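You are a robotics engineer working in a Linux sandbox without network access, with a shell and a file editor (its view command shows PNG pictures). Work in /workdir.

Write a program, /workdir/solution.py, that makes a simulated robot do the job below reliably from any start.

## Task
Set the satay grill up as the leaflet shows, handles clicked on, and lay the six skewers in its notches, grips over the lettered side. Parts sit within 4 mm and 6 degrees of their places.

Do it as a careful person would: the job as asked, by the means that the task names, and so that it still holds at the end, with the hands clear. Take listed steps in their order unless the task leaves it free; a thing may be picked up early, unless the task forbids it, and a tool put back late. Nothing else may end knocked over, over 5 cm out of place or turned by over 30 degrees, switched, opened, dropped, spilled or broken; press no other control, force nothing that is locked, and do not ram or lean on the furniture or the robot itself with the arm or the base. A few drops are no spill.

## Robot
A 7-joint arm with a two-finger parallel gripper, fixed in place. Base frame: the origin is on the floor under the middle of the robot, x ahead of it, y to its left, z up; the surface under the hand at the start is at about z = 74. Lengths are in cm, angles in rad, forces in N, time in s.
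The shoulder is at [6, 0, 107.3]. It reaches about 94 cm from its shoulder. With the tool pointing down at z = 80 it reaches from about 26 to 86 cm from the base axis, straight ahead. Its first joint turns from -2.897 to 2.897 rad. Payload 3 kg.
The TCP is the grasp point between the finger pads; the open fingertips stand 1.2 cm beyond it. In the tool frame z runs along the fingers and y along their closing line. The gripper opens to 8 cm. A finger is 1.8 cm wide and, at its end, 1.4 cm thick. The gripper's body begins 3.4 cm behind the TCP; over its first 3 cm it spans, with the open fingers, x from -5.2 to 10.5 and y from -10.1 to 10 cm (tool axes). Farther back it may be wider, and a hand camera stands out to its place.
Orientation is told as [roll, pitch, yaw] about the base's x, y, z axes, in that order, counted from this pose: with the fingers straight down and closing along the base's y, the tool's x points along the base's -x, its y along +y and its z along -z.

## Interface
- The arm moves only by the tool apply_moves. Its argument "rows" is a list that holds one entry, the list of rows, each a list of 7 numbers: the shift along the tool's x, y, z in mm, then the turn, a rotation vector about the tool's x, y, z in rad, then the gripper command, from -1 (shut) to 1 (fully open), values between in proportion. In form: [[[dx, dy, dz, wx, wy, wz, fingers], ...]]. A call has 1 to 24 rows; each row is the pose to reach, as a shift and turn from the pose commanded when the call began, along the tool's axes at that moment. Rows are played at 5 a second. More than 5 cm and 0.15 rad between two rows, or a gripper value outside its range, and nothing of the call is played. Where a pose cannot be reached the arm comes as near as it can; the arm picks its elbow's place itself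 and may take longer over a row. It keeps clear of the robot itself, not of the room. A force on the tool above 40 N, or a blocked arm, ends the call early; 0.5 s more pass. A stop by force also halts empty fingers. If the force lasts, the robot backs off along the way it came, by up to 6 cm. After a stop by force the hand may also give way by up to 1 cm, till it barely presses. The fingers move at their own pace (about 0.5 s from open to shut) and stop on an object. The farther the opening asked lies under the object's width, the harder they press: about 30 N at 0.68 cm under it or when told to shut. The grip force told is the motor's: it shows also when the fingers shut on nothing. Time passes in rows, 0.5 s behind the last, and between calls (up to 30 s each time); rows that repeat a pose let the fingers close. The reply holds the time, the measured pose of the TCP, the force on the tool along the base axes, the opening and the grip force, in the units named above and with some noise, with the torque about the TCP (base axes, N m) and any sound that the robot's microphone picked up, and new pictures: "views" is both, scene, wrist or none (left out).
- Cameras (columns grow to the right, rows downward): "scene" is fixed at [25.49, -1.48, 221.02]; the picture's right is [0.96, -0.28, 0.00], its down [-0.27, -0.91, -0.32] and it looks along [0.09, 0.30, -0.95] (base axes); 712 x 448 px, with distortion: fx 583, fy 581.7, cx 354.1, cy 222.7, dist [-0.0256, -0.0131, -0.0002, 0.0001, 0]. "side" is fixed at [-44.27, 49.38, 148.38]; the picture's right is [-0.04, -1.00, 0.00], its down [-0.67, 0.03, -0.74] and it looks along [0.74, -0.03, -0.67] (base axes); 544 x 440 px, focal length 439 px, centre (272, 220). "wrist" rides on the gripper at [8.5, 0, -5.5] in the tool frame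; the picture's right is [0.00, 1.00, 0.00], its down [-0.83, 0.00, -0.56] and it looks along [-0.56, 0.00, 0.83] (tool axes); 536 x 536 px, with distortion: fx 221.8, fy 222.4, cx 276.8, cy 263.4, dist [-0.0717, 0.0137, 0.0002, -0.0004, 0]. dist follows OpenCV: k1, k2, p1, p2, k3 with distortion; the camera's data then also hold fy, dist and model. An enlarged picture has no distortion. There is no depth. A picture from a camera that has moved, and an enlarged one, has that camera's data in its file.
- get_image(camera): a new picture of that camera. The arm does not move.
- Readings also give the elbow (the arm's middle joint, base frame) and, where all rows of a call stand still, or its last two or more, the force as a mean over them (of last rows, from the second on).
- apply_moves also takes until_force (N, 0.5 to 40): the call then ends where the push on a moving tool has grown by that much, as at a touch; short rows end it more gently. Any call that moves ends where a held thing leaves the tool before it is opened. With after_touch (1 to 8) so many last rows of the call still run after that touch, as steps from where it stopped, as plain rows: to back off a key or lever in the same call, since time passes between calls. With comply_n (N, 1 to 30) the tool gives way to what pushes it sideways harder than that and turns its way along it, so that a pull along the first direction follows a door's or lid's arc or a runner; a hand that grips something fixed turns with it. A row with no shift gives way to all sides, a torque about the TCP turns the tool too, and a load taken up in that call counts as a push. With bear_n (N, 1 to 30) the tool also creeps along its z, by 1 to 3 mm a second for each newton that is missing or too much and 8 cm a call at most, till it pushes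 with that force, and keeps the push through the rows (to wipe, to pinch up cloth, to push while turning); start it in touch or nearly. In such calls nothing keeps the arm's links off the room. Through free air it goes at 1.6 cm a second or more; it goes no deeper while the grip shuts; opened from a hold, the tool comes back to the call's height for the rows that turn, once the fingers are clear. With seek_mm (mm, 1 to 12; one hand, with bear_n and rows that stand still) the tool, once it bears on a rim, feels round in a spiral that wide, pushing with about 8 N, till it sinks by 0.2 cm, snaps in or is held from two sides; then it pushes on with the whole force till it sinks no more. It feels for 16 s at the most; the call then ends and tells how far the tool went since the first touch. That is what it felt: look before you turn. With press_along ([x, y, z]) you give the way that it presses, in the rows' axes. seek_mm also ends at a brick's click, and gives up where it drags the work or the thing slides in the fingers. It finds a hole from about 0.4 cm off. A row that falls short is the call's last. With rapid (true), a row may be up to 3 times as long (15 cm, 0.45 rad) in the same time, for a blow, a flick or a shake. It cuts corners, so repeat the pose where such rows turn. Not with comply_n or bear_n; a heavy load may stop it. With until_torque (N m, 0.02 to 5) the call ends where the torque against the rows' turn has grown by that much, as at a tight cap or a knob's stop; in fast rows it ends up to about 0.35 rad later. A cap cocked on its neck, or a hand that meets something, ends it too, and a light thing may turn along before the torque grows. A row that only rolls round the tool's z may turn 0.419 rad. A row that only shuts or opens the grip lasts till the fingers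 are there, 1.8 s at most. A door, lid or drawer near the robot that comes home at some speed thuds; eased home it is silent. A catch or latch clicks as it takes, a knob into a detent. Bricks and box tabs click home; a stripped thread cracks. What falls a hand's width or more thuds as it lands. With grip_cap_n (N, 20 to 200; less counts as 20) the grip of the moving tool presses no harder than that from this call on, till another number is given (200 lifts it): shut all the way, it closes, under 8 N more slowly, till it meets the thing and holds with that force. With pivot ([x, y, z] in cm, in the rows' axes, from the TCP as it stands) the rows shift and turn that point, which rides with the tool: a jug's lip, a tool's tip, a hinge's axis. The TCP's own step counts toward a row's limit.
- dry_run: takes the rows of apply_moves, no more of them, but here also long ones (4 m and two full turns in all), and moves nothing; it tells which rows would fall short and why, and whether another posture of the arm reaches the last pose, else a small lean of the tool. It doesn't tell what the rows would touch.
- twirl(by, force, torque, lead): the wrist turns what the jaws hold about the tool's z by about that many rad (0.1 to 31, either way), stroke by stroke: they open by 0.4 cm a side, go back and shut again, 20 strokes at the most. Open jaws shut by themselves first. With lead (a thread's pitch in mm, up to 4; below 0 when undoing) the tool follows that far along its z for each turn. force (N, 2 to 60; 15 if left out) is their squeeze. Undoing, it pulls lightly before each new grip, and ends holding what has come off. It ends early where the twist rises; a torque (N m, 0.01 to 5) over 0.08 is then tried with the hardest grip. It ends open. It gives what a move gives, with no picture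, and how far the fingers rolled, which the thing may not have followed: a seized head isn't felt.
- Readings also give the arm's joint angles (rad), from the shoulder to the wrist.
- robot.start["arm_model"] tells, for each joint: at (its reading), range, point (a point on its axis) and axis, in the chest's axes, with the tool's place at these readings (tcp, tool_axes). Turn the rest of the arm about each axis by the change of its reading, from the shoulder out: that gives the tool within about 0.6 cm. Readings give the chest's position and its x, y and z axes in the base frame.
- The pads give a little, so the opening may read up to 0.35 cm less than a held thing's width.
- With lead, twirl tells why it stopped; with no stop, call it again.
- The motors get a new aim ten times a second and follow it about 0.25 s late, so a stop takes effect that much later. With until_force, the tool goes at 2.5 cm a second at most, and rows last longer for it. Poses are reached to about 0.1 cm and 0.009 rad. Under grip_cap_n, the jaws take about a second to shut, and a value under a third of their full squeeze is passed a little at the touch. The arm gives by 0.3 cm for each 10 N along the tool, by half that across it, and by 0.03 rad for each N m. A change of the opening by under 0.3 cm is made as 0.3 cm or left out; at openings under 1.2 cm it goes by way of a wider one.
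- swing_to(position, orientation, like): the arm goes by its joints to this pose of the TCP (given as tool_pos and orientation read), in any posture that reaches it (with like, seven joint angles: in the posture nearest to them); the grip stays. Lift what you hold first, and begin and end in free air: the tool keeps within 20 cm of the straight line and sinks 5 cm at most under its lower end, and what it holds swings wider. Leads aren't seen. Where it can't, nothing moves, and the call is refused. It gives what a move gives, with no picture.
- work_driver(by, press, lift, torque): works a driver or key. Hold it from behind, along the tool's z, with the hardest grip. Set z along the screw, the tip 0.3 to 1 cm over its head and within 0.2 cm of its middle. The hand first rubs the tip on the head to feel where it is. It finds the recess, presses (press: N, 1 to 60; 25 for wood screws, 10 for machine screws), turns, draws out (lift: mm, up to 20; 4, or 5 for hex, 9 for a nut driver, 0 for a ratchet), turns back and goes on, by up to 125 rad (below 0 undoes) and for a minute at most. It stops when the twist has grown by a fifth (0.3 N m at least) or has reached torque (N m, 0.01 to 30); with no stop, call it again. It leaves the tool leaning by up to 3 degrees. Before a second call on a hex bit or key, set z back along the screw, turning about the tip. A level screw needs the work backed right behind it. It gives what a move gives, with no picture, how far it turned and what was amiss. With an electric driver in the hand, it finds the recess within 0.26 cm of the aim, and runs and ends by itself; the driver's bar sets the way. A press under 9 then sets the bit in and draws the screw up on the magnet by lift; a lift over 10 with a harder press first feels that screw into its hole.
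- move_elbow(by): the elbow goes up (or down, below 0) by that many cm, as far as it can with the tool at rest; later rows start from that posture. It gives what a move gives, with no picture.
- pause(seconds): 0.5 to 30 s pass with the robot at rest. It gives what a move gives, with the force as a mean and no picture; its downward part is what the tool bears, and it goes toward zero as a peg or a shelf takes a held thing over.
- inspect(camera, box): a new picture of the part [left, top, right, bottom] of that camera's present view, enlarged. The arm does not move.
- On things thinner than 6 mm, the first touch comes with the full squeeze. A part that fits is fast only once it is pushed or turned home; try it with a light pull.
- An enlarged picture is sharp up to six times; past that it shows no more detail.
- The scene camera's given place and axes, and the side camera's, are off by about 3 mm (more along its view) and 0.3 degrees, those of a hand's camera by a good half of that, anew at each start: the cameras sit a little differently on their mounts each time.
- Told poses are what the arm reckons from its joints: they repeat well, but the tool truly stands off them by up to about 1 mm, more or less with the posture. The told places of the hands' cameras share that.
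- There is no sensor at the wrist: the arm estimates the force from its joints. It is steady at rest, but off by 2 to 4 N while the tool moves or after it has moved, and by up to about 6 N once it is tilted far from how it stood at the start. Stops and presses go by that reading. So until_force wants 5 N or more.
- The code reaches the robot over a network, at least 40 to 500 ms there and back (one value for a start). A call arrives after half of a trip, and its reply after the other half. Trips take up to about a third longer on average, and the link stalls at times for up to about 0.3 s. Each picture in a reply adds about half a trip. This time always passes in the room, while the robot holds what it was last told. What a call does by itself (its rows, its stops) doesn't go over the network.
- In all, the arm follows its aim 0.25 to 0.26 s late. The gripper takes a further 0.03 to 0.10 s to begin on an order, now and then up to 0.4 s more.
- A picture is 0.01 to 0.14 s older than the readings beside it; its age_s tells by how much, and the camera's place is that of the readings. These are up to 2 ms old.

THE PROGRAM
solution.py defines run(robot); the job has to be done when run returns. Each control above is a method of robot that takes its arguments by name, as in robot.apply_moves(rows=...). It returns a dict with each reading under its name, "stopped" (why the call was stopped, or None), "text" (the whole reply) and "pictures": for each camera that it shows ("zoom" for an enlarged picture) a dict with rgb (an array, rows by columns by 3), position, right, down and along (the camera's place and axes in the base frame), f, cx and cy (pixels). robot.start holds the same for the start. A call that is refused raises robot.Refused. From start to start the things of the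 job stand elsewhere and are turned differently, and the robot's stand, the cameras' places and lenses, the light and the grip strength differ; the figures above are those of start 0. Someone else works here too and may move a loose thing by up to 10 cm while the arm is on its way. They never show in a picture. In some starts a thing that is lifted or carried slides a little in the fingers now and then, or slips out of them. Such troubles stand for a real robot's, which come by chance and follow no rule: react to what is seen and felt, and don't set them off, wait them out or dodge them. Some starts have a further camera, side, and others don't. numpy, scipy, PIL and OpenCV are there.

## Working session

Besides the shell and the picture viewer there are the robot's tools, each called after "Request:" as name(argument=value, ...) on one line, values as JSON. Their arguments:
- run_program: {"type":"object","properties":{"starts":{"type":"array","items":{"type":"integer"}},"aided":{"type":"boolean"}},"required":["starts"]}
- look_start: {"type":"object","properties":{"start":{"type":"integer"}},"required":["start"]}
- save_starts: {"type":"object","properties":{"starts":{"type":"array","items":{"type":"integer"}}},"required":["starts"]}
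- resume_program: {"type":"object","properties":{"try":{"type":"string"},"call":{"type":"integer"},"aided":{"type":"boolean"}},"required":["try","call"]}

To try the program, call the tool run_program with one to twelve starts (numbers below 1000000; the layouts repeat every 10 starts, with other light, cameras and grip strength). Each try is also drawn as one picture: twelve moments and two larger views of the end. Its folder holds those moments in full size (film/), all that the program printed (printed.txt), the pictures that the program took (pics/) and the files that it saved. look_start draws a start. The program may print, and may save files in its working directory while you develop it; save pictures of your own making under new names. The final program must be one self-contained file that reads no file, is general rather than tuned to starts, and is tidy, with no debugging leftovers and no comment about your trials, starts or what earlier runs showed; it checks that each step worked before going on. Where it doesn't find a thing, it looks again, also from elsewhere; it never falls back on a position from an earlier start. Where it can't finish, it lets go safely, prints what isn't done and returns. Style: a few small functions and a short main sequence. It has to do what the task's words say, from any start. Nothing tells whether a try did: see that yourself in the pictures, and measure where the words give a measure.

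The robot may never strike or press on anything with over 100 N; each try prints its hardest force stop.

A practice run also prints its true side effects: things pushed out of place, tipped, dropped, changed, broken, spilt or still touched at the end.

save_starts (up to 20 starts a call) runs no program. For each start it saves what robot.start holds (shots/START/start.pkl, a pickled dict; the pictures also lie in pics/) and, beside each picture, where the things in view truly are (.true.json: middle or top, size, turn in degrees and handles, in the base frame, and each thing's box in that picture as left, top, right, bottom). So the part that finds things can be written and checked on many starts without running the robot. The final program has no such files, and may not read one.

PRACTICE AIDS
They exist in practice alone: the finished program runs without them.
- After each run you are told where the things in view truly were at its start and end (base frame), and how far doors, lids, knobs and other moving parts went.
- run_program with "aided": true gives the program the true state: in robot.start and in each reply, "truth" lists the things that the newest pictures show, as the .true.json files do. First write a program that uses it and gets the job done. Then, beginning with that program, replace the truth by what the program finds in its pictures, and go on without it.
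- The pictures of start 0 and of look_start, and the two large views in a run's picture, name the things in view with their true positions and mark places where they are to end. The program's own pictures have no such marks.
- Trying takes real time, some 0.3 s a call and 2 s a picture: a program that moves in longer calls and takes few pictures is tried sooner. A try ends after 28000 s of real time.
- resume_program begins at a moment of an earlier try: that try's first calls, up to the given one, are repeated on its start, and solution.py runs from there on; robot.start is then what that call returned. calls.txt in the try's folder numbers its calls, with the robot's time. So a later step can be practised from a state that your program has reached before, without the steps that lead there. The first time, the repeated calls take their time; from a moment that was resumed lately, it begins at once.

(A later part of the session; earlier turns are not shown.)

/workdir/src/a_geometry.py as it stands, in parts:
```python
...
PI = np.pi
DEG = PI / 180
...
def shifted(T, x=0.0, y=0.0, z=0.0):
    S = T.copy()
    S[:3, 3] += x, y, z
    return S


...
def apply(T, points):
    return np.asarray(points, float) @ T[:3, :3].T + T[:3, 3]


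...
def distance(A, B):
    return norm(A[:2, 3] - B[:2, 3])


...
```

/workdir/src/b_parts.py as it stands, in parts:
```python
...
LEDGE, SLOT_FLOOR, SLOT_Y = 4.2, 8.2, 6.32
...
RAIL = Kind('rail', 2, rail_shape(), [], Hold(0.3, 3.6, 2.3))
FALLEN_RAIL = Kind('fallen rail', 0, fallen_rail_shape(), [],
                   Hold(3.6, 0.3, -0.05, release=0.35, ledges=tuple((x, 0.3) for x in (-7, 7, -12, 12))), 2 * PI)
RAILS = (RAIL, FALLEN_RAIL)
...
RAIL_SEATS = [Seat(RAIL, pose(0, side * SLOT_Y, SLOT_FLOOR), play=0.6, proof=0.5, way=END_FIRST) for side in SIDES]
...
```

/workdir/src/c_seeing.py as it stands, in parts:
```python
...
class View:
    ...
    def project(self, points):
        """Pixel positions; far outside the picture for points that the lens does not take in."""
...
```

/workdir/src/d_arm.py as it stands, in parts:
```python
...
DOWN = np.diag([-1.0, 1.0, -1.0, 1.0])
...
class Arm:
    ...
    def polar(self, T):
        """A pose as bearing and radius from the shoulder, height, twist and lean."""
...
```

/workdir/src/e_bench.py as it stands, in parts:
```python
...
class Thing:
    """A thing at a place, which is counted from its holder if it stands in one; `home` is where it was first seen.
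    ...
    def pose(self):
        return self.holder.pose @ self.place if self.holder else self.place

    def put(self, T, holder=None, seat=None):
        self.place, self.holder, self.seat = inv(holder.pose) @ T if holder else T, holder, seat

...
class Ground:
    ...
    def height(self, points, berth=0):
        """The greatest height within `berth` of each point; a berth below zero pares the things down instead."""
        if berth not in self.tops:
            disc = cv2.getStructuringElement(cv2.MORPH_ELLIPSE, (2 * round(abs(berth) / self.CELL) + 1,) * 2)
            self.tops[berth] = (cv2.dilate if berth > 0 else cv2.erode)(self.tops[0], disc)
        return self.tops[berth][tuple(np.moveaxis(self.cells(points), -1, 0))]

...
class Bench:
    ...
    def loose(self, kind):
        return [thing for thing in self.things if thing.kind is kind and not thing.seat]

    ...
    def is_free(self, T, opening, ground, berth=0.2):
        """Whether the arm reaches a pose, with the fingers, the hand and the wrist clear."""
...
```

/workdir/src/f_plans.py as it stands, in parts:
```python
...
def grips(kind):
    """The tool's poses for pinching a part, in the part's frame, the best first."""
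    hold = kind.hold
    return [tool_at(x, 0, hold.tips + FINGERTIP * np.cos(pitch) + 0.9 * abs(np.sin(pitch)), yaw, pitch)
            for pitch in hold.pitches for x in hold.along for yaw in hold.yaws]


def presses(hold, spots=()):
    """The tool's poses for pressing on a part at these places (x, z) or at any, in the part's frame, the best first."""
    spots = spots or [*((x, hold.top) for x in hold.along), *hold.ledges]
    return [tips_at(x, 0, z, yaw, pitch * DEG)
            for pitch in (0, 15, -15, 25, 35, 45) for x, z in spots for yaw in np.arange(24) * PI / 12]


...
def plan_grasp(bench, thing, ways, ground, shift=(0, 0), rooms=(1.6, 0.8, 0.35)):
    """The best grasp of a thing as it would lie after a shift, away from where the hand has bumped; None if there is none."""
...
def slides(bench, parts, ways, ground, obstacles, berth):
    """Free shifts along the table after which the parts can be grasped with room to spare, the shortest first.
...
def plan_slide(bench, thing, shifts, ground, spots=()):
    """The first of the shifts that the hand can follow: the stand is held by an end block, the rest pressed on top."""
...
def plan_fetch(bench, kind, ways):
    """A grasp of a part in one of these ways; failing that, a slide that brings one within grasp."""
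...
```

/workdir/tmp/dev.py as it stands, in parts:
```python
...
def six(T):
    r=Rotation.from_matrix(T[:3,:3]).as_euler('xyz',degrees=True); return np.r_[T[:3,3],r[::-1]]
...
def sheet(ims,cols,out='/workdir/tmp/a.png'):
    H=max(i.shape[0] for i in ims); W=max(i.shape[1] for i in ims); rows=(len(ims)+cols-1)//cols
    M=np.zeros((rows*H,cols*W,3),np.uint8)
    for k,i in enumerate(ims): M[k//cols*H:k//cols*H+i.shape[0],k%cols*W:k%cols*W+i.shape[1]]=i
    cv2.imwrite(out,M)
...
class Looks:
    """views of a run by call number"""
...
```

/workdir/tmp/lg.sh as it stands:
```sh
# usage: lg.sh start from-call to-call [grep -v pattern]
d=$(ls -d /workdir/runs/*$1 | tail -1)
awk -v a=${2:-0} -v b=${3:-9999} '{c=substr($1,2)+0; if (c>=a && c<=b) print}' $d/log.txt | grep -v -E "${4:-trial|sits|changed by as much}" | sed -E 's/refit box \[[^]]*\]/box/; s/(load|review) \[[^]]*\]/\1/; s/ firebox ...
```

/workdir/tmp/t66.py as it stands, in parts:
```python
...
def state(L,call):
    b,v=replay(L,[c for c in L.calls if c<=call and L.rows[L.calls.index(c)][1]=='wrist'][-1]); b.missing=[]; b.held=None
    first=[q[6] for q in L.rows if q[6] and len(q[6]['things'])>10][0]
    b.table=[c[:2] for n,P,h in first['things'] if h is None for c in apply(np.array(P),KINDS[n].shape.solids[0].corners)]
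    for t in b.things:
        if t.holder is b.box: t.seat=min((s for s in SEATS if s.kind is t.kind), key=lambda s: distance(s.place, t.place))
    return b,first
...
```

```bash
cd /workdir; W=175 sh tmp/lg.sh 095_start344 290 360 | head -60; echo; W=175 sh tmp/lg.sh 095_start347 285 365 | head -60
```

```text
[291] finds fallen rail []
[291] RUMMAGED [62.1 24.61 84.2 -40.35 -0.22 10.08] s=0.57 n=930 err=[1.3 10. 2. 0.7] rail
[291] RUMMAGED [55.31 19. 85.91 139.51 0.1 -17.53] s=0.62 n=640 fallen rail
[298] finds fallen rail []
[298] RUMMAGED [56.14 -13.82 76.57 -44.38 -1.49 -21.11] s=0.58 n=1133 err=[20.7 -19.9 4.3 -3.4] tilt=90 rail
[298] RUMMAGED [51.39 17.01 84.35 -39.99 1.14 -4.28] s=0.61 n=580 fallen rail
[306] finds fallen rail []
[317] finds fallen rail []
[317] TROUBLE no rail was found
[323] finds fallen rail []
[323] RUMMAGED [53.76 17.12 82.61 139.78 -0.52 16.2] s=0.80 n=312 err=[0. -1.1 0.4 0.8] rail
[323] RUMMAGED [58.77 16.1 86.09 140.02 1.46 -18.69] s=0.53 n=553 fallen rail
[323] resting [54.18 18.15 74.06 138.89 0.14 -0.05] s=0.73 n=108 err=[-0.4 0. -8.1 -0.1] rail
[323] TROUBLE no rail can be reached
[330] finds rail []
[330] RUMMAGED [53.15 17.5 74.87 139.35 -0.01 11.45] s=0.79 n=313 err=[-0.8 -1.2 -7.3 0.3] rail
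[330] RUMMAGED [53.54 14.92 74.08 139.32 0.04 3.74] s=0.75 n=582 fallen rail
[337] finds rail []
[337] RUMMAGED [32.27 8.92 74.3 135.62 0.59 14.78] s=0.47 n=1249 err=[-12.2 -18.4 2. -3.4] tilt=90 rail
[337] RUMMAGED [50.39 -6.54 74.11 -44.9 0.38 7.1] s=0.63 n=401 fallen rail
[337] resting [53.27 18.39 74.05 137.92 -0.26 -0.01] s=0.44 n=129 err=[-1.2 -0.4 -8.2 -1.1] rail
[337] TROUBLE no rail can be reached
[344] finds rail []
[344] RUMMAGED [53.64 17.12 82.62 139.39 -0.07 14.68] s=0.84 n=578 err=[-0.1 -1.2 0.4 0.4] rail
[344] RUMMAGED [53.55 14.91 74.08 139.34 0.16 2.61] s=0.72 n=610 fallen rail
[344] resting [54.5 18.16 74.06 139.09 0.11 -0.12] s=0.43 n=257 err=[-0.2 0.2 -8.1 0.1] rail
[344] PLAN rail [53.64 17.12 82.62 139.39 -0.07 14.68] grip [0. 0. 4.8 0. 0. 0.] 0.000 [-4.72 -1.66]
[346] locate [53.84 17.19 82.57 139.27 0.02 14.7] s=0.83 n=121 err=[0. -1. 0.4 0.3] rail
[348] locate [53.88 17.26 82.54 139.07 0.12 14.7] s=0.92 n=52 err=[0. -0.9 0.3 0.1] rail
[360] finds rail []
[360] RUMMAGED [53.72 17.16 82.6 139.72 -0.5 13.37] s=0.83 n=602 err=[-0.1 -1.1 0.4 0.7] rail
[360] RUMMAGED [53.57 14.91 74.04 139.36 0.28 1.77] s=0.70 n=643 fallen rail
[360] resting [54.51 18.08 74.08 137.69 0.16 -0.24] s=0.35 n=249 err=[-0.1 0.1 -8.1 -1.3] rail
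[360] PLAN rail [53.72 17.16 82.6 139.72 -0.5 13.37] grip [0. 0. 3.5 0. 0. 0.] 1.900 None

[288] pinch rail -0.008 0.290 32.900
[290] FORCED DROP rail [37.71 43.31 93.02 -40.49 0.11 -179.97]
[291] TROUBLE the arm was stopped on its way (None)
[299] finds rail []
[299] RUMMAGED [36.83 42.14 74.1 139.39 -0.38 -3.81] s=0.87 n=793 err=[0. 0.2 0.1 0.4] rail
[299] RUMMAGED [38.22 45.79 84.55 143.49 -0.6 -15.89] s=0.54 n=439 fallen rail
[299] resting [36.69 41.95 74.01 139.4 -0.01 -0.01] s=0.83 n=868 err=[0. 0. 0. 0.4] rail
[299] PLAN rail [36.69 41.95 74.01 139.4 -0.01 -0.01] grip [0. 0.21 5.08 90. 45. 0.] 0.000 [-21.52 12.73]
[302] locate [36.59 41.89 74.01 139.5 0. 0.09] s=0.83 n=356 err=[0. -0.2 0. 0.5] rail
[304] locate [36.58 41.93 74.01 139.43 0. 0.07] s=0.91 n=343 err=[0. -0.1 0. 0.4] rail
[319] finds rail []
[319] RUMMAGED [38.53 42.24 84.46 -19.02 2.11 8.] s=0.43 n=538 err=[2.3 -1.5 2.3 17.] rail
[319] RUMMAGED [37.84 41.24 86.75 141.69 4.36 2.37] s=0.56 n=269 fallen rail
[326] finds rail []
[326] RUMMAGED [46.36 12.34 73.84 135.1 -0.52 -9.91] s=0.54 n=977 err=[29.4 -14.7 1.5 -3.9] tilt=90 rail
[326] RUMMAGED [40.26 41.09 85.36 -36.24 0.25 -10.72] s=0.77 n=379 fallen rail
[326] resting [39.8 42.36 74.02 -40.4 0.04 -0.04] s=0.47 n=313 fallen rail
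[326] TROUBLE no rail was found
[328] STRAIGHTEN [-0.806, 0.894, 2.011, 2.311, -0.799, 1.395, 0.637]
[329] PLAN fallen rail [40.26 41.09 85.36 -36.24 0.25 -10.72] grip [0. 0. 1.15 0. 0. 0.] 5.200 None
[332] locate [40.41 40.73 85.4 -36.32 0.21 -10.73] s=0.61 n=236 fallen rail
[334] locate [40.5 40.65 85.4 -36.39 0.19 -10.74] s=0.58 n=223 fallen rail
[337] pinch fallen rail 0.033 0.340 32.900
[338] TROUBLE the fallen rail was not caught
[338] PLAN fallen rail [40.5 40.65 85.4 -36.39 0.19 -10.74] grip [0. 0. 1.15 0. 0. 0.] 5.200 None
[339] reply at [40.73 40.85 89.46 143.5 -0.17 -169.51] off [-0.11 -0.37 0.28 0.01 -0. -0.04] F [0.0, 0.4, 0.4]
[341] locate [40.13 40.07 85.53 -39.64 -0.45 -10.73] s=0.45 n=205 fallen rail
[341] TROUBLE the fallen rail is not where it was
[347] finds fallen rail []
[347] RUMMAGED [34.23 45.45 84.45 -39.47 0.1 11.33] s=0.66 n=898 err=[-1.5 2.4 12.2 1.5] tilt=90 rail
[347] RUMMAGED [33.81 42.62 74.06 139.33 0.11 6.04] s=0.85 n=572 fallen rail
[347] resting [33.81 42.63 74.01 139.36 0.02 0.03] s=0.84 n=549 fallen rail
[347] TROUBLE no fallen rail can be reached
[354] finds fallen rail []
[354] RUMMAGED [37.08 43.36 75.48 140.65 -0.65 -7.08] s=0.65 n=670 err=[0.5 -0.6 -6.7 0.7] rail
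[354] RUMMAGED [33.81 42.59 74.22 139.43 -0.57 6.96] s=0.85 n=656 fallen rail
[354] resting [33.87 42.61 74.01 139.24 0.15 0.07] s=0.83 n=633 fallen rail
[354] TROUBLE no fallen rail can be reached
[361] finds fallen rail []
[361] RUMMAGED [36.94 43.33 75.75 140.98 -1.53 -6.89] s=0.63 n=712 err=[0.4 -0.7 -6.4 1.] rail
[361] RUMMAGED [33.75 42.6 74.27 139.32 -0.32 7.82] s=0.80 n=648 fallen rail
[361] resting [33.85 42.62 74.01 139.24 0.17 0.07] s=0.80 n=631 fallen rail
[361] TROUBLE no fallen rail can be reached
```

```bash
cd /workdir; cat tmp/t90.py; sed -n 1,200p tmp/devtail.py | head -110
```

```text
exec(open('/workdir/tmp/t66.py').read().split('rng=')[0])
import collections
mode=sys.argv[1]
if mode!='none': FALLEN_RAIL.hold=replace(FALLEN_RAIL.hold,ledges=tuple((s*x,0.3) for x in eval(mode) for s in SIDES))
res=collections.Counter()
for s in sys.argv[2:]:
    rng=np.random.default_rng(int(s.split('start')[1]))
    L=Looks(s)
    plans=[int(m.group(1)) for l in open(L.dir+'/log.txt') for m in [re.match(r'\[(\d+) \d+s\] PLAN rail \[.*None',l)] if m]
    b,first=state(L,plans[-1]+4)
    if not b.loose(RAIL): print('skip',s); continue
    part=b.loose(RAIL)[0]; H=part.pose; stand=b.loose(STAND)[0]; part.kind=FALLEN_RAIL
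    ways=[(g,None) for g in grips(FALLEN_RAIL)]
    low=b.ground(part,ceiling=1.9); n=0
    while n<14:
        k=rng.uniform(0,0.8); T=pose(*((1-k)*H[:2,3]+k*b.box.pose[:2,3]+rng.normal(size=2)*3),b.centre[2],heading(H)+rng.normal()*0.6+PI*rng.integers(2))
        skin=apply(T,FALLEN_RAIL.shape.skin); lift=max(low.overlap(skin,0),0)
        local=apply(inv(b.box.pose),skin); under=(np.abs(local[:,:2])<[LENGTH-1,WIDTH-1]).all(axis=1).any()
        if under or b.overhang(T[:2,3])>-1: continue
        if lift>0.1: T=shifted(T,z=lift/2)
        n+=1; part.put(T); part.was_lost=False; t0=time.time()
        try: p=plan_fetch(b,FALLEN_RAIL,ways); out='grasp' if p.shift is None else 'slide'
        except Trouble: out='NONE'; print(s,'in box',six(inv(b.box.pose)@T)[[0,1,2,3]],'stand',six(inv(b.box.pose)@stand.pose)[[0,1,3]],'ovh',b.overhang(T[:2,3]).round(1),flush=True)
        if out=='slide' and lift>0.1 and len(sys.argv)<5: print('  slide',six(inv(b.box.pose)@T)[[0,1,3]],'stand',six(inv(b.box.pose)@stand.pose)[[0,1]],'shift',b.box.pose[:2,:2].T@p.shift,'at',six(p.grip@DOWN)[[0,4]])
        res[out,'on' if lift>0.1 else 'flat']+=1
print(mode,sorted(res.items()))


np.set_printoptions(precision=2, suppress=True, linewidth=200)
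DEV = {'truth': {}, 'calls': 0, 'time': 0}
def six(T):
    r = Rotation.from_matrix(T[:3, :3]).as_euler('xyz', degrees=True)
    return np.r_[T[:3, 3], r[::-1]].round(2) + 0.0
def true_pose(t):
    n = t['name']; x, y, z = t['centre']; a = t['yaw'] * DEG
    if 'firebox' in n: return FIREBOX, pose(x, y, z - 5.1, a)
    if 'grate' in n: return GRATE, pose(x, y, z - 2.25, a + PI / 2)
    if 'log' in n: return LOG, pose(x, y, z - 1.7, a + PI / 2)
    if 'handle' in n: return HANDLE, pose(x, y, z - 1.2, a + PI / 2)
    if 'rail' in n: return RAIL, pose(x, y, z - 1.8, a)
    if 'skewer' in n: return (SHRIMP if 'shrimp' in n else VEGETABLE), pose(x, y, z, a + PI / 2) @ pose(2.4)
    return None, None
def note(*items):
    out = []
    for i, item in enumerate(items):
        if isinstance(item, Fit):
            out.append(f'{six(item.pose)} s={item.support:.2f} n={item.points}')
            if i + 1 < len(items) and isinstance(items[i + 1], Kind):
                kind = items[i + 1]
                near = [(T, t) for t in DEV['truth'] for k, T in [true_pose(t)] if k is kind]
                if near:
                    T, t = min(near, key=lambda p: distance(p[0], item.pose))
                    e = six(inv(T) @ level(item.pose))[:4]
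                    e[3] = (e[3] + kind.period / DEG / 2) % (kind.period / DEG) - kind.period / DEG / 2
                    out.append(f"err={e.round(1) + 0.0}" + (f" tilt={t['tilt']}" if t.get('tilt') else ''))
        elif isinstance(item, Kind): out.append(item.name)
        elif isinstance(item, np.ndarray) and item.shape == (4, 4): out.append(str(six(item)))
        elif isinstance(item, (float, np.floating)): out.append(f'{item:.3f}')
        else: out.append(str(item))
    line = f"[{DEV['calls']} {DEV['time']:.0f}s] " + ' '.join(' '.join(out).split()).replace('[ ', '[').replace(' ]', ']')
    if DEV.get('offline'): print(line)
    else:
        with open('log.txt', 'a') as f: f.write(line + '\n')
def note_reply(reply, goal):
    DEV['calls'] += 1; DEV['time'] = reply['time']
    extra = [line for line in reply['text'].split('\n') if line.split(':')[0] not in reply and not line.startswith('stops so far')]
    tool = tool_at(*reply['tool_pos'], *reply['orientation'][::-1]); err = step_between(goal, tool)
    if reply['stopped'] or reply.get('heard') or extra or norm(err[:3]) > 0.4 or norm(err[3:]) > 0.04:
        note('  reply', reply['stopped'] or '', reply.get('heard', ''), ' | '.join(extra)[:170], 'at', tool, 'off', err, 'F', reply['force'], 'q', np.array(reply['joint angles']))
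def note_picture(arm, name):
    DEV['calls'] += 1
    import json
    with open('looks.txt', 'a') as f:
        f.write(json.dumps([DEV['calls'], name, arm.opening, arm.tool.tolist(), arm.reply['elbow'], arm.cameras[name].mount.tolist(), dev_state()]) + '\n')
def dev_start(robot, bench):
    import json
    DEV['truth'] = robot.start.get('truth', []); json.dump(DEV['truth'], open('truth.json', 'w'))
    DEV['bench'] = bench
def dev_truth(reply):
    new = reply.get('truth') or []
    if new:
        DEV['truth'] = new
        import json
        with open('truths.txt', 'a') as f: f.write(json.dumps([DEV['calls'], new]) + '\n')
def dev_score(tr):
    B=[true_pose(t)[1] for t in tr if 'firebox' in t['name']][0]
    if DEV.get('bench') and abs(wrap(heading(B) - heading(DEV['bench'].box.pose))) > 2: B = B @ pose(yaw=PI)
    out = []; worst = 0
    for seat in SEATS:
        P = seat.place.copy()
        if seat.kind is LOG: P[0, 3] = np.sign(P[0, 3]) * (9.3 if abs(P[0, 3]) > 6 else 3.9)
        c = [(T, t) for t in tr for k, T in [true_pose(t)] if k is seat.kind]
        if not c: out.append(seat.kind.name[:4] + '?'); continue
        T, t = min(c, key=lambda p: distance(p[0], B @ P))
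        e = (inv(B) @ T)[:3, 3] - P[:3, 3]; a = ((heading(T) - heading(B @ P)) / DEG + seat.kind.period / DEG / 2) % (seat.kind.period / DEG) - seat.kind.period / DEG / 2
        worst = max(worst, norm(e))
        if norm(e) > 0.25 or abs(a) > 3 or t['tilt'] > 3: out.append(f"{seat.kind.name[:4]}{P[0, 3]:.0f} {e.round(1) + 0.0} a{a:.0f} t{t['tilt']}")
    return f'worst {worst:.2f} ' + '; '.join(out[:5])
def dev_end(robot, bench):
    if not robot.start.get('truth'): return note('END')
    tr = []
    for cam in bench.arm.cameras:
        tr += [t for t in robot.get_image(camera=cam).get('truth', []) if t['centre'] not in [u['centre'] for u in tr]]
    note('END', dev_score(tr))
def dev_state():
    b = DEV.get('bench')
    if not b: return None
    ix = lambda t: b.things.index(t) if t in b.things else None
    return dict(things=[(t.kind.name, t.place.tolist(), ix(t.holder)) for t in b.things], held=ix(b.held), grip=b.grip.tolist() if b.held else None, centre=b.centre.tolist())
def dev_drops(plan):
    """plan: {kind name: list of row numbers after the pick at which the fingers open}"""
    follow = Arm.follow; count = {'rows': 0, 'held': None}
    def dropping(arm, path, **options):
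        b = DEV.get('bench'); held = b and b.held
        if held is not count['held']: count.update(rows=0, held=held)
        rows = plan.get(held.kind.name.split()[-1]) if held else None
        if rows and not options and arm.reply['finger_force'] > 2.5:
            k = rows[0] - count['rows']; count['rows'] += len(path)
            if k < len(path):
                rows.pop(0); k = max(k, 0); tool = arm.tool; path = path[:k + 3][:24]
                grip = lambda i: (arm.asked_opening if i < k else min(arm.opening + 1.0, 8)) / 4 - 1
                arm.reply = arm.robot.apply_moves(rows=[[[*(step_between(tool, T) * [10, 10, 10, 1, 1, 1]).tolist(), grip(i)] for i, T in enumerate(path)]])
                DEV['calls'] += 1; note('FORCED DROP', held.kind, path[k])
                follow(arm, [arm.tool] * 2); return False
        return follow(arm, path, **options)
    Arm.follow = dropping
def dev_dice(robot):
    return np.random.default_rng(int(robot.start['pictures']['wrist']['rgb'].sum()))
def dev_adopt(robot):
    """Build the state afresh in the middle of a job: the box by sight, the rest from the truth."""
    class R: start = dict(robot.start, pictures={'wrist': 0, 'scene': 0}, arm_model={'point': [0, [6.0, 0, 0]]}, **{'chest position': [0, 0, 107.3]})
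    b = Bench(R); b.arm.robot = robot; b.arm.reply = robot.pause(seconds=0.5); dev_start(robot, b)
    b.arm.asked_opening = 8; b.arm.rise(25); b.arm.look('scene'); tr = DEV['truth']
    b.box.put([true_pose(t)[1] for t in tr if 'firebox' in t['name']][0]); b.things, b.centre = [b.box], b.box.pose[:3, 3].copy()
    b.feel_rim = lambda: 84.05; views = b.measure_box()
    for t in tr:
```

```bash
cd /workdir; cat > tmp/t95.py <<'EOF'
exec(open('/workdir/tmp/t66.py').read().split('rng=')[0])
for name,call,T in (('095_start347',347,pose(33.81,42.63,74.01,139.36*DEG)),('095_start344',330,pose(53.54,14.92,74.05,139.32*DEG))):
    L=Looks(name); b,first=state(L,call)
    for t in list(b.things):
        if t.kind in RAILS and not t.holder: b.things.remove(t)
    part=Thing(FALLEN_RAIL,T); b.things.append(part)
    print(name,'in box',six(inv(b.box.pose)@T),'polar',b.arm.polar(T)[:2])
    for t in b.things:
        if not t.seat: print('   ',t.kind.name,six(inv(b.box.pose)@t.pose)[[0,1,2,3]])
    ways=[(g,None) for g in grips(FALLEN_RAIL)]
    ground=b.ground(part); obstacles=b.ground(part,ceiling=5.5)
    for berth in (0.2,-0.4):
        sh=slides(b,[part],ways,ground,obstacles,berth); print('slides',berth,[ (b.box.pose[:2,:2].T@s).round(1) for s in sh][:12])
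    holds=[g for g in presses(part.kind.hold) if b.is_free(part.pose@g,0,ground)]
    print(len(holds),[six(g@DOWN)[[0,3,4]] for g in holds][:10])
    print(plan_slide(b,part,sh,ground))
EOF
python3 tmp/t95.py
```

```text
095_start347 in box [ -1.71 -10.21   0.01 175.84   0.     0.  ] polar [ 0.99 50.9 ]
    firebox [0. 0. 0. 0.]
    leaflet [15.98 18.69  0.08 -8.59]
    board [ 33.17  -8.42   0.   177.4 ]
    rail stand [  1.22 -23.24   0.07 172.06]
    shrimp skewer [ 23.37 -26.48   0.81 172.12]
    shrimp skewer [ 37.98 -19.66   1.61  -2.64]
    shrimp skewer [ 30.94 -10.62   1.36 177.38]
    shrimp skewer [ 31.36  -5.51   1.41 177.87]
    vegetable skewer [ 40.1    4.72   1.67 -11.87]
    vegetable skewer [ 31.42  -0.42   1.63 177.56]
    fallen rail [ -1.71 -10.21   0.01 175.84]
slides 0.2 [array([-21.9,  -2.2])]
slides -0.4 [array([-20.2,  -5.7]), array([-21.9,  -2.2]), array([-26.9,   2. ])]
6 [array([-7., 90., 15.]), array([-12.,  90.,  15.]), array([-7., 90., 45.]), array([-11.95,  75.  ,  45.  ]), array([-12.11, 120.  ,  45.  ]), array([-12.15, 135.  ,  45.  ])]
None
095_start344 in box [   1.16   -9.16   -0.07 -179.89    0.      0.  ] polar [ 0.3  49.83]
    firebox [0. 0. 0. 0.]
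    leaflet [ 8.01 16.7  -0.05 -5.19]
    board [ 33.33 -10.48  -0.04 175.89]
    rail stand [  2.59 -24.76  -0.06 172.  ]
    shrimp skewer [ 31.47  -7.73   1.4  176.17]
    shrimp skewer [ 31.01 -12.82   1.25 176.01]
    shrimp skewer [ 30.68 -17.92   1.16 176.04]
    shrimp skewer [ 28.49 -26.48   0.81  -4.16]
    vegetable skewer [ 31.74  -2.66   1.59 176.07]
    vegetable skewer [ 32.13   2.43   1.58 176.12]
    fallen rail [   1.16   -9.16   -0.07 -179.89]
slides 0.2 [array([-22.5,  -8.3])]
slides -0.4 [array([-24.,  -0.]), array([-22.5,  -8.3]), array([-24.6,  -4.4])]
0 []
None
```

```bash
cd /workdir; grep -n "FORCED" runs/095_start346/log.txt; a=$(grep FORCED runs/095_start346/log.txt | head -1 | sed -E 's/\[([0-9]+) .*/\1/'); W=165 sh tmp/lg.sh 095_start346 $((a-10)) $((a+75)) 'trial|sits|changed by as much|finds|refit box' | head -48
```

```text
324:[252 450s] FORCED DROP rail [18.61 41. 85.49 -45.69 -0.19 -179.87]
[242] locate [13.53 42.23 74.08 132.9 0.12 -0.01] s=0.98 n=158 rail stand
[242] locate [11.91 40.74 74.58 132.89 0.12 -0.01] s=0.96 n=431 err=[0. 0. 0.1 -0.1] rail
[244] locate [13.52 42.25 74.09 132.79 -0.05 0.03] s=1.00 n=108 rail stand
[244] locate [11.88 40.75 74.6 132.89 -0.03 0.05] s=0.98 n=394 err=[0. 0. 0.1 -0.1] rail
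[250] pinch rail 0.035 0.300 30.300
[252] FORCED DROP rail [18.61 41. 85.49 -45.69 -0.19 -179.87]
[253] TROUBLE the arm was stopped on its way (None)
[260] RUMMAGED [24.81 33.41 78.17 -45.75 1.2 7.35] s=0.52 n=1220 err=[11.1 0.1 2.5 0.2] rail
[260] RUMMAGED [18.26 42.44 78.36 134.08 0.5 3.75] s=0.56 n=734 fallen rail
[267] RUMMAGED [13.58 42.5 74.83 131.09 -3.11 21.67] s=0.53 n=1074 err=[-0.1 -2. 0.3 -2.9] rail
[267] RUMMAGED [18.29 42.41 78.54 134.56 -1.13 13.26] s=0.57 n=796 fallen rail
[285] PLAN rail [15.14 43.79 74.55 133.25 -0.02 -0.07] grip [0. 0. 3.5 0. 0. 0.] 1.900 None
[288] locate [13.56 42.26 74.06 133.29 -0.11 -0.08] s=0.95 n=167 rail stand
[288] locate [15.19 43.77 74.56 133.53 -0.09 -0.08] s=0.95 n=431 err=[0.1 0. 0.1 -0.5] rail
[290] locate [13.56 42.24 74.07 133.36 -0.22 -0.12] s=0.94 n=141 rail stand
[290] locate [15.22 43.76 74.57 133.63 -0.18 -0.12] s=0.98 n=394 err=[0.1 0.1 0.1 -0.4] rail
[296] pinch rail -0.040 0.590 30.300
[300] load s=0.96 n=255 err=[0.2 0. 0.1 0.2] rail moved [0.01 -0.15 0. 0.18 0. 0.05]
[302] load s=0.94 n=255 err=[0.2 0. 0.1 0.7] tilt=1 rail moved [0. -0.03 0. 0.04 -0.01 0.]
[314] load s=0.94 n=255 err=[0.1 0.1 0.1 -0.2] tilt=1 rail moved [0. 0. 0. 0.01 0.01 -0.01]
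[314] lowered 0.554
[319] review s=0.92 n=391 err=[0. 0. 0. -0.2] tilt=2 rail off [0.08 -0.16 0. 0.17 -0.01 0.02]
[319] TROUBLE no rail was found
[325] RUMMAGED [34.77 36.68 75.05 137.57 0.03 -19.02] s=0.64 n=937 err=[-2.3 -1.1 -7.2 -0.4] tilt=2 rail
[325] RUMMAGED [36.3 37.12 84.37 137.42 0.43 25.53] s=0.63 n=624 fallen rail
```

```bash
cd /workdir; cat > tmp/t96.py <<'EOF'
exec(open('/workdir/tmp/t66.py').read().split('rng=')[0])
import collections
res=collections.Counter()
for s in sys.argv[1:]:
    rng=np.random.default_rng(int(s.split('start')[1]))
    L=Looks(s)
    plans=[int(m.group(1)) for l in open(L.dir+'/log.txt') for m in [re.match(r'\[(\d+) \d+s\] PLAN rail \[.*None',l)] if m]
    b,first=state(L,plans[0]+4)
    rails=sorted(b.loose(RAIL),key=lambda r: distance(r.pose,b.box.pose)); part=rails[0]; part.kind=FALLEN_RAIL; other=rails[1]; slot=other.place; stand=other.holder
    ways=[(g,None) for g in grips(FALLEN_RAIL)]
    for n in range(6):
        if n%2: other.put(b.box.pose@pose(0,SLOT_Y,SLOT_FLOOR),b.box,RAIL_SEATS[0])
        else: other.put(stand.pose@slot,stand)
        T=b.box.pose@pose(rng.normal()*2,rng.uniform(-12,-8.5),0,rng.normal()*0.08+PI*rng.integers(2)); part.put(T); t0=time.time(); outs=[]
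        for k in range(4):
            try: p=plan_fetch(b,FALLEN_RAIL,ways)
            except Trouble: outs.append('NONE'); break
            if p.shift is None: outs.append('grasp'); break
            outs.append(f'slide{(b.box.pose[:2,:2].T@p.shift).round()}p{six(p.grip@DOWN)[4]:.0f}'); part.put(shifted(part.pose,*p.shift))
        print(s,n%2,six(inv(b.box.pose)@T)[[0,1,3]].round(1),'stand',six(inv(b.box.pose)@stand.pose)[[0,1]].round(),*outs,round(time.time()-t0),flush=True); res[outs[-1][:5]]+=1
print(res)
EOF
nproc; for s in 340 341 343 344; do python3 tmp/t96.py 095_start$s > tmp/o_$s.txt 2>&1 & done; wait; cat tmp/o_34[0134].txt
```

```text
2
095_start340 0 [  1.8 -10.  178.6] stand [-22. -17.] NONE 1
095_start340 1 [ -1.9 -10.  173.3] stand [-22. -17.] NONE 1
095_start340 0 [  1.1  -9.9 172.7] stand [-22. -17.] NONE 1
095_start340 1 [ -1.4  -8.6 178. ] stand [-22. -17.] NONE 1
095_start340 0 [ -1.3 -10.  172.1] stand [-22. -17.] NONE 1
095_start340 1 [  -1.4  -10.6 -176. ] stand [-22. -17.] NONE 1
Counter({'NONE': 6})
095_start341 0 [  3.1 -10.3  -5. ] stand [-20. -19.] NONE 1
095_start341 1 [   2.4  -11.  -172.3] stand [-20. -19.] NONE 1
095_start341 0 [  1.5 -11.4 177.5] stand [-20. -19.] slide[-25.   1.]p35 grasp 1
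095_start341 1 [  1.9 -10.7   8.3] stand [-20. -19.] NONE 1
095_start341 0 [-5.2 -9.5  2.2] stand [-20. -19.] slide[-18.  -1.]p25 grasp 1
095_start341 1 [ -0.5 -10.3 170.3] stand [-20. -19.] slide[-24.  -0.]p35 grasp 1
Counter({'NONE': 3, 'grasp': 3})
095_start343 0 [  0.9 -11.7  -1. ] stand [-21. -18.] NONE 1
095_start343 1 [ -1.9 -11.1  -0.5] stand [-21. -18.] slide[-32.   0.]p35 grasp 0
095_start343 0 [ -0.7 -11.9  -5.8] stand [-21. -18.] slide[-28.   3.]p35 grasp 0
095_start343 1 [  0.5 -10.8  10.8] stand [-21. -18.] NONE 1
095_start343 0 [  2.8  -9.7 179.2] stand [-21. -18.] slide[-31.   0.]p35 grasp 1
095_start343 1 [ -0.9 -11.6 176.7] stand [-21. -18.] slide[-33.   2.]p35 grasp 1
Counter({'grasp': 4, 'NONE': 2})
095_start344 0 [ -2.  -10.6  -2.3] stand [ -3. -19.] slide[-22.   1.]p35 grasp 1
095_start344 1 [-0.7 -8.6 -4.3] stand [ -3. -19.] NONE 1
095_start344 0 [ 2.  -9.2 -2.7] stand [ -3. -19.] NONE 1
095_start344 1 [ -0.2 -10.9   0.1] stand [ -3. -19.] slide[-23.  -0.]p35 grasp 1
095_start344 0 [  -1.4   -9.6 -179.3] stand [ -3. -19.] slide[-22.  -0.]p35 grasp 0
095_start344 1 [ -0.1 -10.7  -4.6] stand [ -3. -19.] slide[-24.   2.]p35 grasp 1
Counter({'grasp': 4, 'NONE': 2})
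```

```bash
cd /workdir; cat > tmp/t97.py <<'EOF'
exec(open('/workdir/tmp/t66.py').read().split('rng=')[0])
ims=[]
for s in sys.argv[1:]:
    L=Looks(s)
    plans=[int(m.group(1)) for l in open(L.dir+'/log.txt') for m in [re.match(r'\[(\d+) \d+s\] PLAN rail \[.*None',l)] if m]
    b,first=state(L,plans[0]+4)
    rails=sorted(b.loose(RAIL),key=lambda r: distance(r.pose,b.box.pose)); part=rails[0]; part.kind=FALLEN_RAIL
    T=b.box.pose@pose(1,-10,0,PI); part.put(T)
    ways=[(g,None) for g in grips(FALLEN_RAIL)]
    ground=b.ground(part); obstacles=b.ground(part,ceiling=5.5)
    sh=slides(b,[part],ways,ground,obstacles,0.2); print(s,'slides',[ (b.box.pose[:2,:2].T@s).round(1) for s in sh][:12])
    holds=[g for g in presses(part.kind.hold) if b.is_free(part.pose@g,0,ground)]
    print(len(holds),[six(g@DOWN)[[0,3,4]].round() for g in holds][:10])
    S=4; xs=np.arange(-55,55,1/S); ys=np.arange(25,-65,-1/S); X=np.zeros((len(ys),len(xs),3)); X[...,0]=xs; X[...,1]=ys[:,None]
    W=apply(b.box.pose,X); H=b.ground().height(W)-b.centre[2]
    im=cv2.cvtColor((255-np.clip(np.sqrt(np.maximum(H,0))*60,0,255)).astype(np.uint8),cv2.COLOR_GRAY2BGR)
    px=lambda P:tuple(int(v) for v in ((lambda q:((q[0]+55)*S,(25-q[1])*S))(apply(inv(b.box.pose),np.r_[P[:2],74]))))
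    hull=np.array(b.table)[ConvexHull(b.table).vertices]
    cv2.polylines(im,[np.array([px(p) for p in hull])],True,(0,150,0),1); cv2.circle(im,px(b.arm.shoulder),6,(0,0,255),-1)
    for x in range(-40,41,2):
        for y in range(-40,-8,2):
            P=b.box.pose@pose(x,y,0,PI); part.put(P)
            if plan_grasp(b,part,ways,ground,rooms=[1.6]): cv2.circle(im,px(P[:3,3]),2,(255,0,0),-1)
    ims.append(im)
sheet(ims,2)
EOF
python3 tmp/t97.py 095_start340 095_start341 095_start343 095_start344
```

```text
095_start340 slides []
17 [array([-7., 90., 15.]), array([ 7., 90., 15.]), array([12., 90., 15.]), array([ 0., 90., 25.]), array([-7., 90., 25.]), array([ 7., 90., 25.]), array([12., 75., 25.]), array([ 0., 90., 35.]), array([-7., 90., 35.]), array([-12., 135.,  35.])]
095_start341 slides [array([-24.,   0.])]
16 [array([ 7., 90., 15.]), array([12., 90., 15.]), array([ 7., 90., 25.]), array([12., 75., 25.]), array([ 7., 90., 35.]), array([-12., 120.,  35.]), array([-12., 135.,  35.]), array([12., 60., 35.]), array([12., 75., 35.]), array([12., 90., 35.])]
095_start343 slides []
12 [array([-7., 90., 15.]), array([ 7., 90., 15.]), array([12., 90., 15.]), array([ 0., 90., 25.]), array([ 7., 90., 25.]), array([12., 75., 25.]), array([ 7., 90., 35.]), array([12., 60., 35.]), array([12., 75., 35.]), array([12., 90., 35.])]
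095_start344 slides [array([-24.,   0.])]
14 [array([12., 75., 25.]), array([ -7., 105.,  35.]), array([-12., 105.,  35.]), array([-12., 120.,  35.]), array([-12., 135.,  35.]), array([12., 60., 35.]), array([12., 75., 35.]), array([ 0., 90., 45.]), array([ -7., 105.,  45.]), array([  7., 105.,  45.])]
```

View /workdir/tmp/a.png

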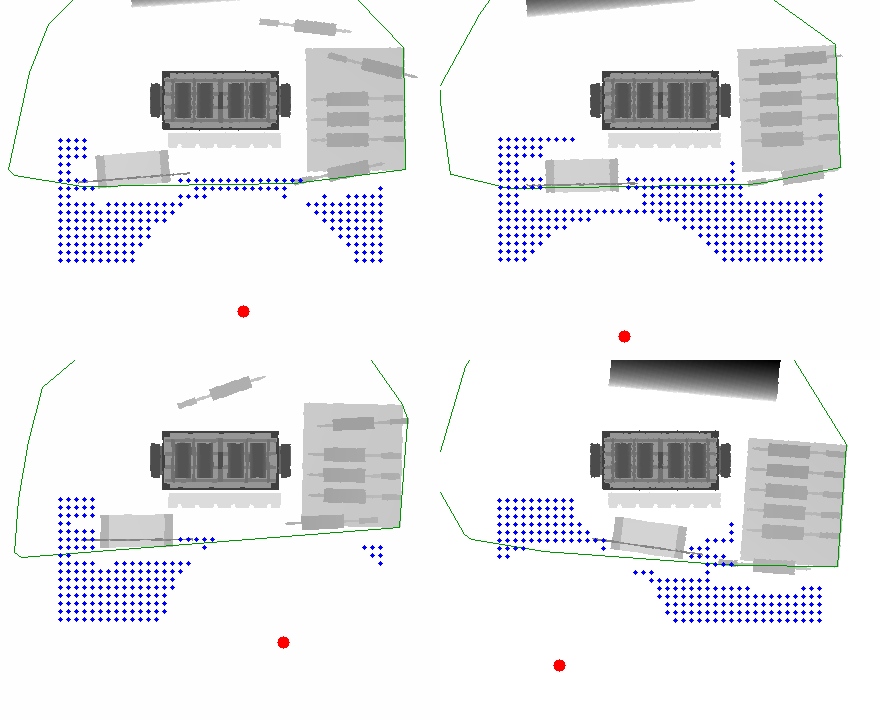

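```bash
cd /workdir; cat > tmp/t98.py <<'EOF'
exec(open('/workdir/tmp/t66.py').read().split('rng=')[0])
ims=[]
for s in sys.argv[1:]:
    L=Looks(s)
    plans=[int(m.group(1)) for l in open(L.dir+'/log.txt') for m in [re.match(r'\[(\d+) \d+s\] PLAN handle \[.*',l)] if m]
    b,first=state(L,plans[0]+4)
    S=4; xs=np.arange(-55,55,1/S); ys=np.arange(12,-42,-1/S); X=np.zeros((len(ys),len(xs),3)); X[...,0]=xs; X[...,1]=ys[:,None]
    W=apply(b.box.pose,X)
    c=[r[0] for r in L.rows if r[1]=='scene'][1]; v=L[c]
    im=cv2.remap(v.picture['rgb'][:,:,::-1].copy(),v.project(W).astype(np.float32),None,cv2.INTER_CUBIC); im=(255*(im/255.)**0.7).astype(np.uint8)
    px=lambda P:tuple(int(v) for v in ((lambda q:((q[0]+55)*S,(12-q[1])*S))(apply(inv(b.box.pose),np.r_[P[:2],74]))))
    hull=np.array(b.table)[ConvexHull(b.table).vertices]
    cv2.polylines(im,[np.array([px(p) for p in hull])],True,(0,255,0),1); cv2.putText(im,s[-3:],(5,15),0,0.5,(0,0,255),1)
    ims.append(im)
sheet(ims,2)
EOF
python3 tmp/t98.py 095_start34{0,1,2,3,4,5,6,7,8,9}
```

```text
(no output)
```

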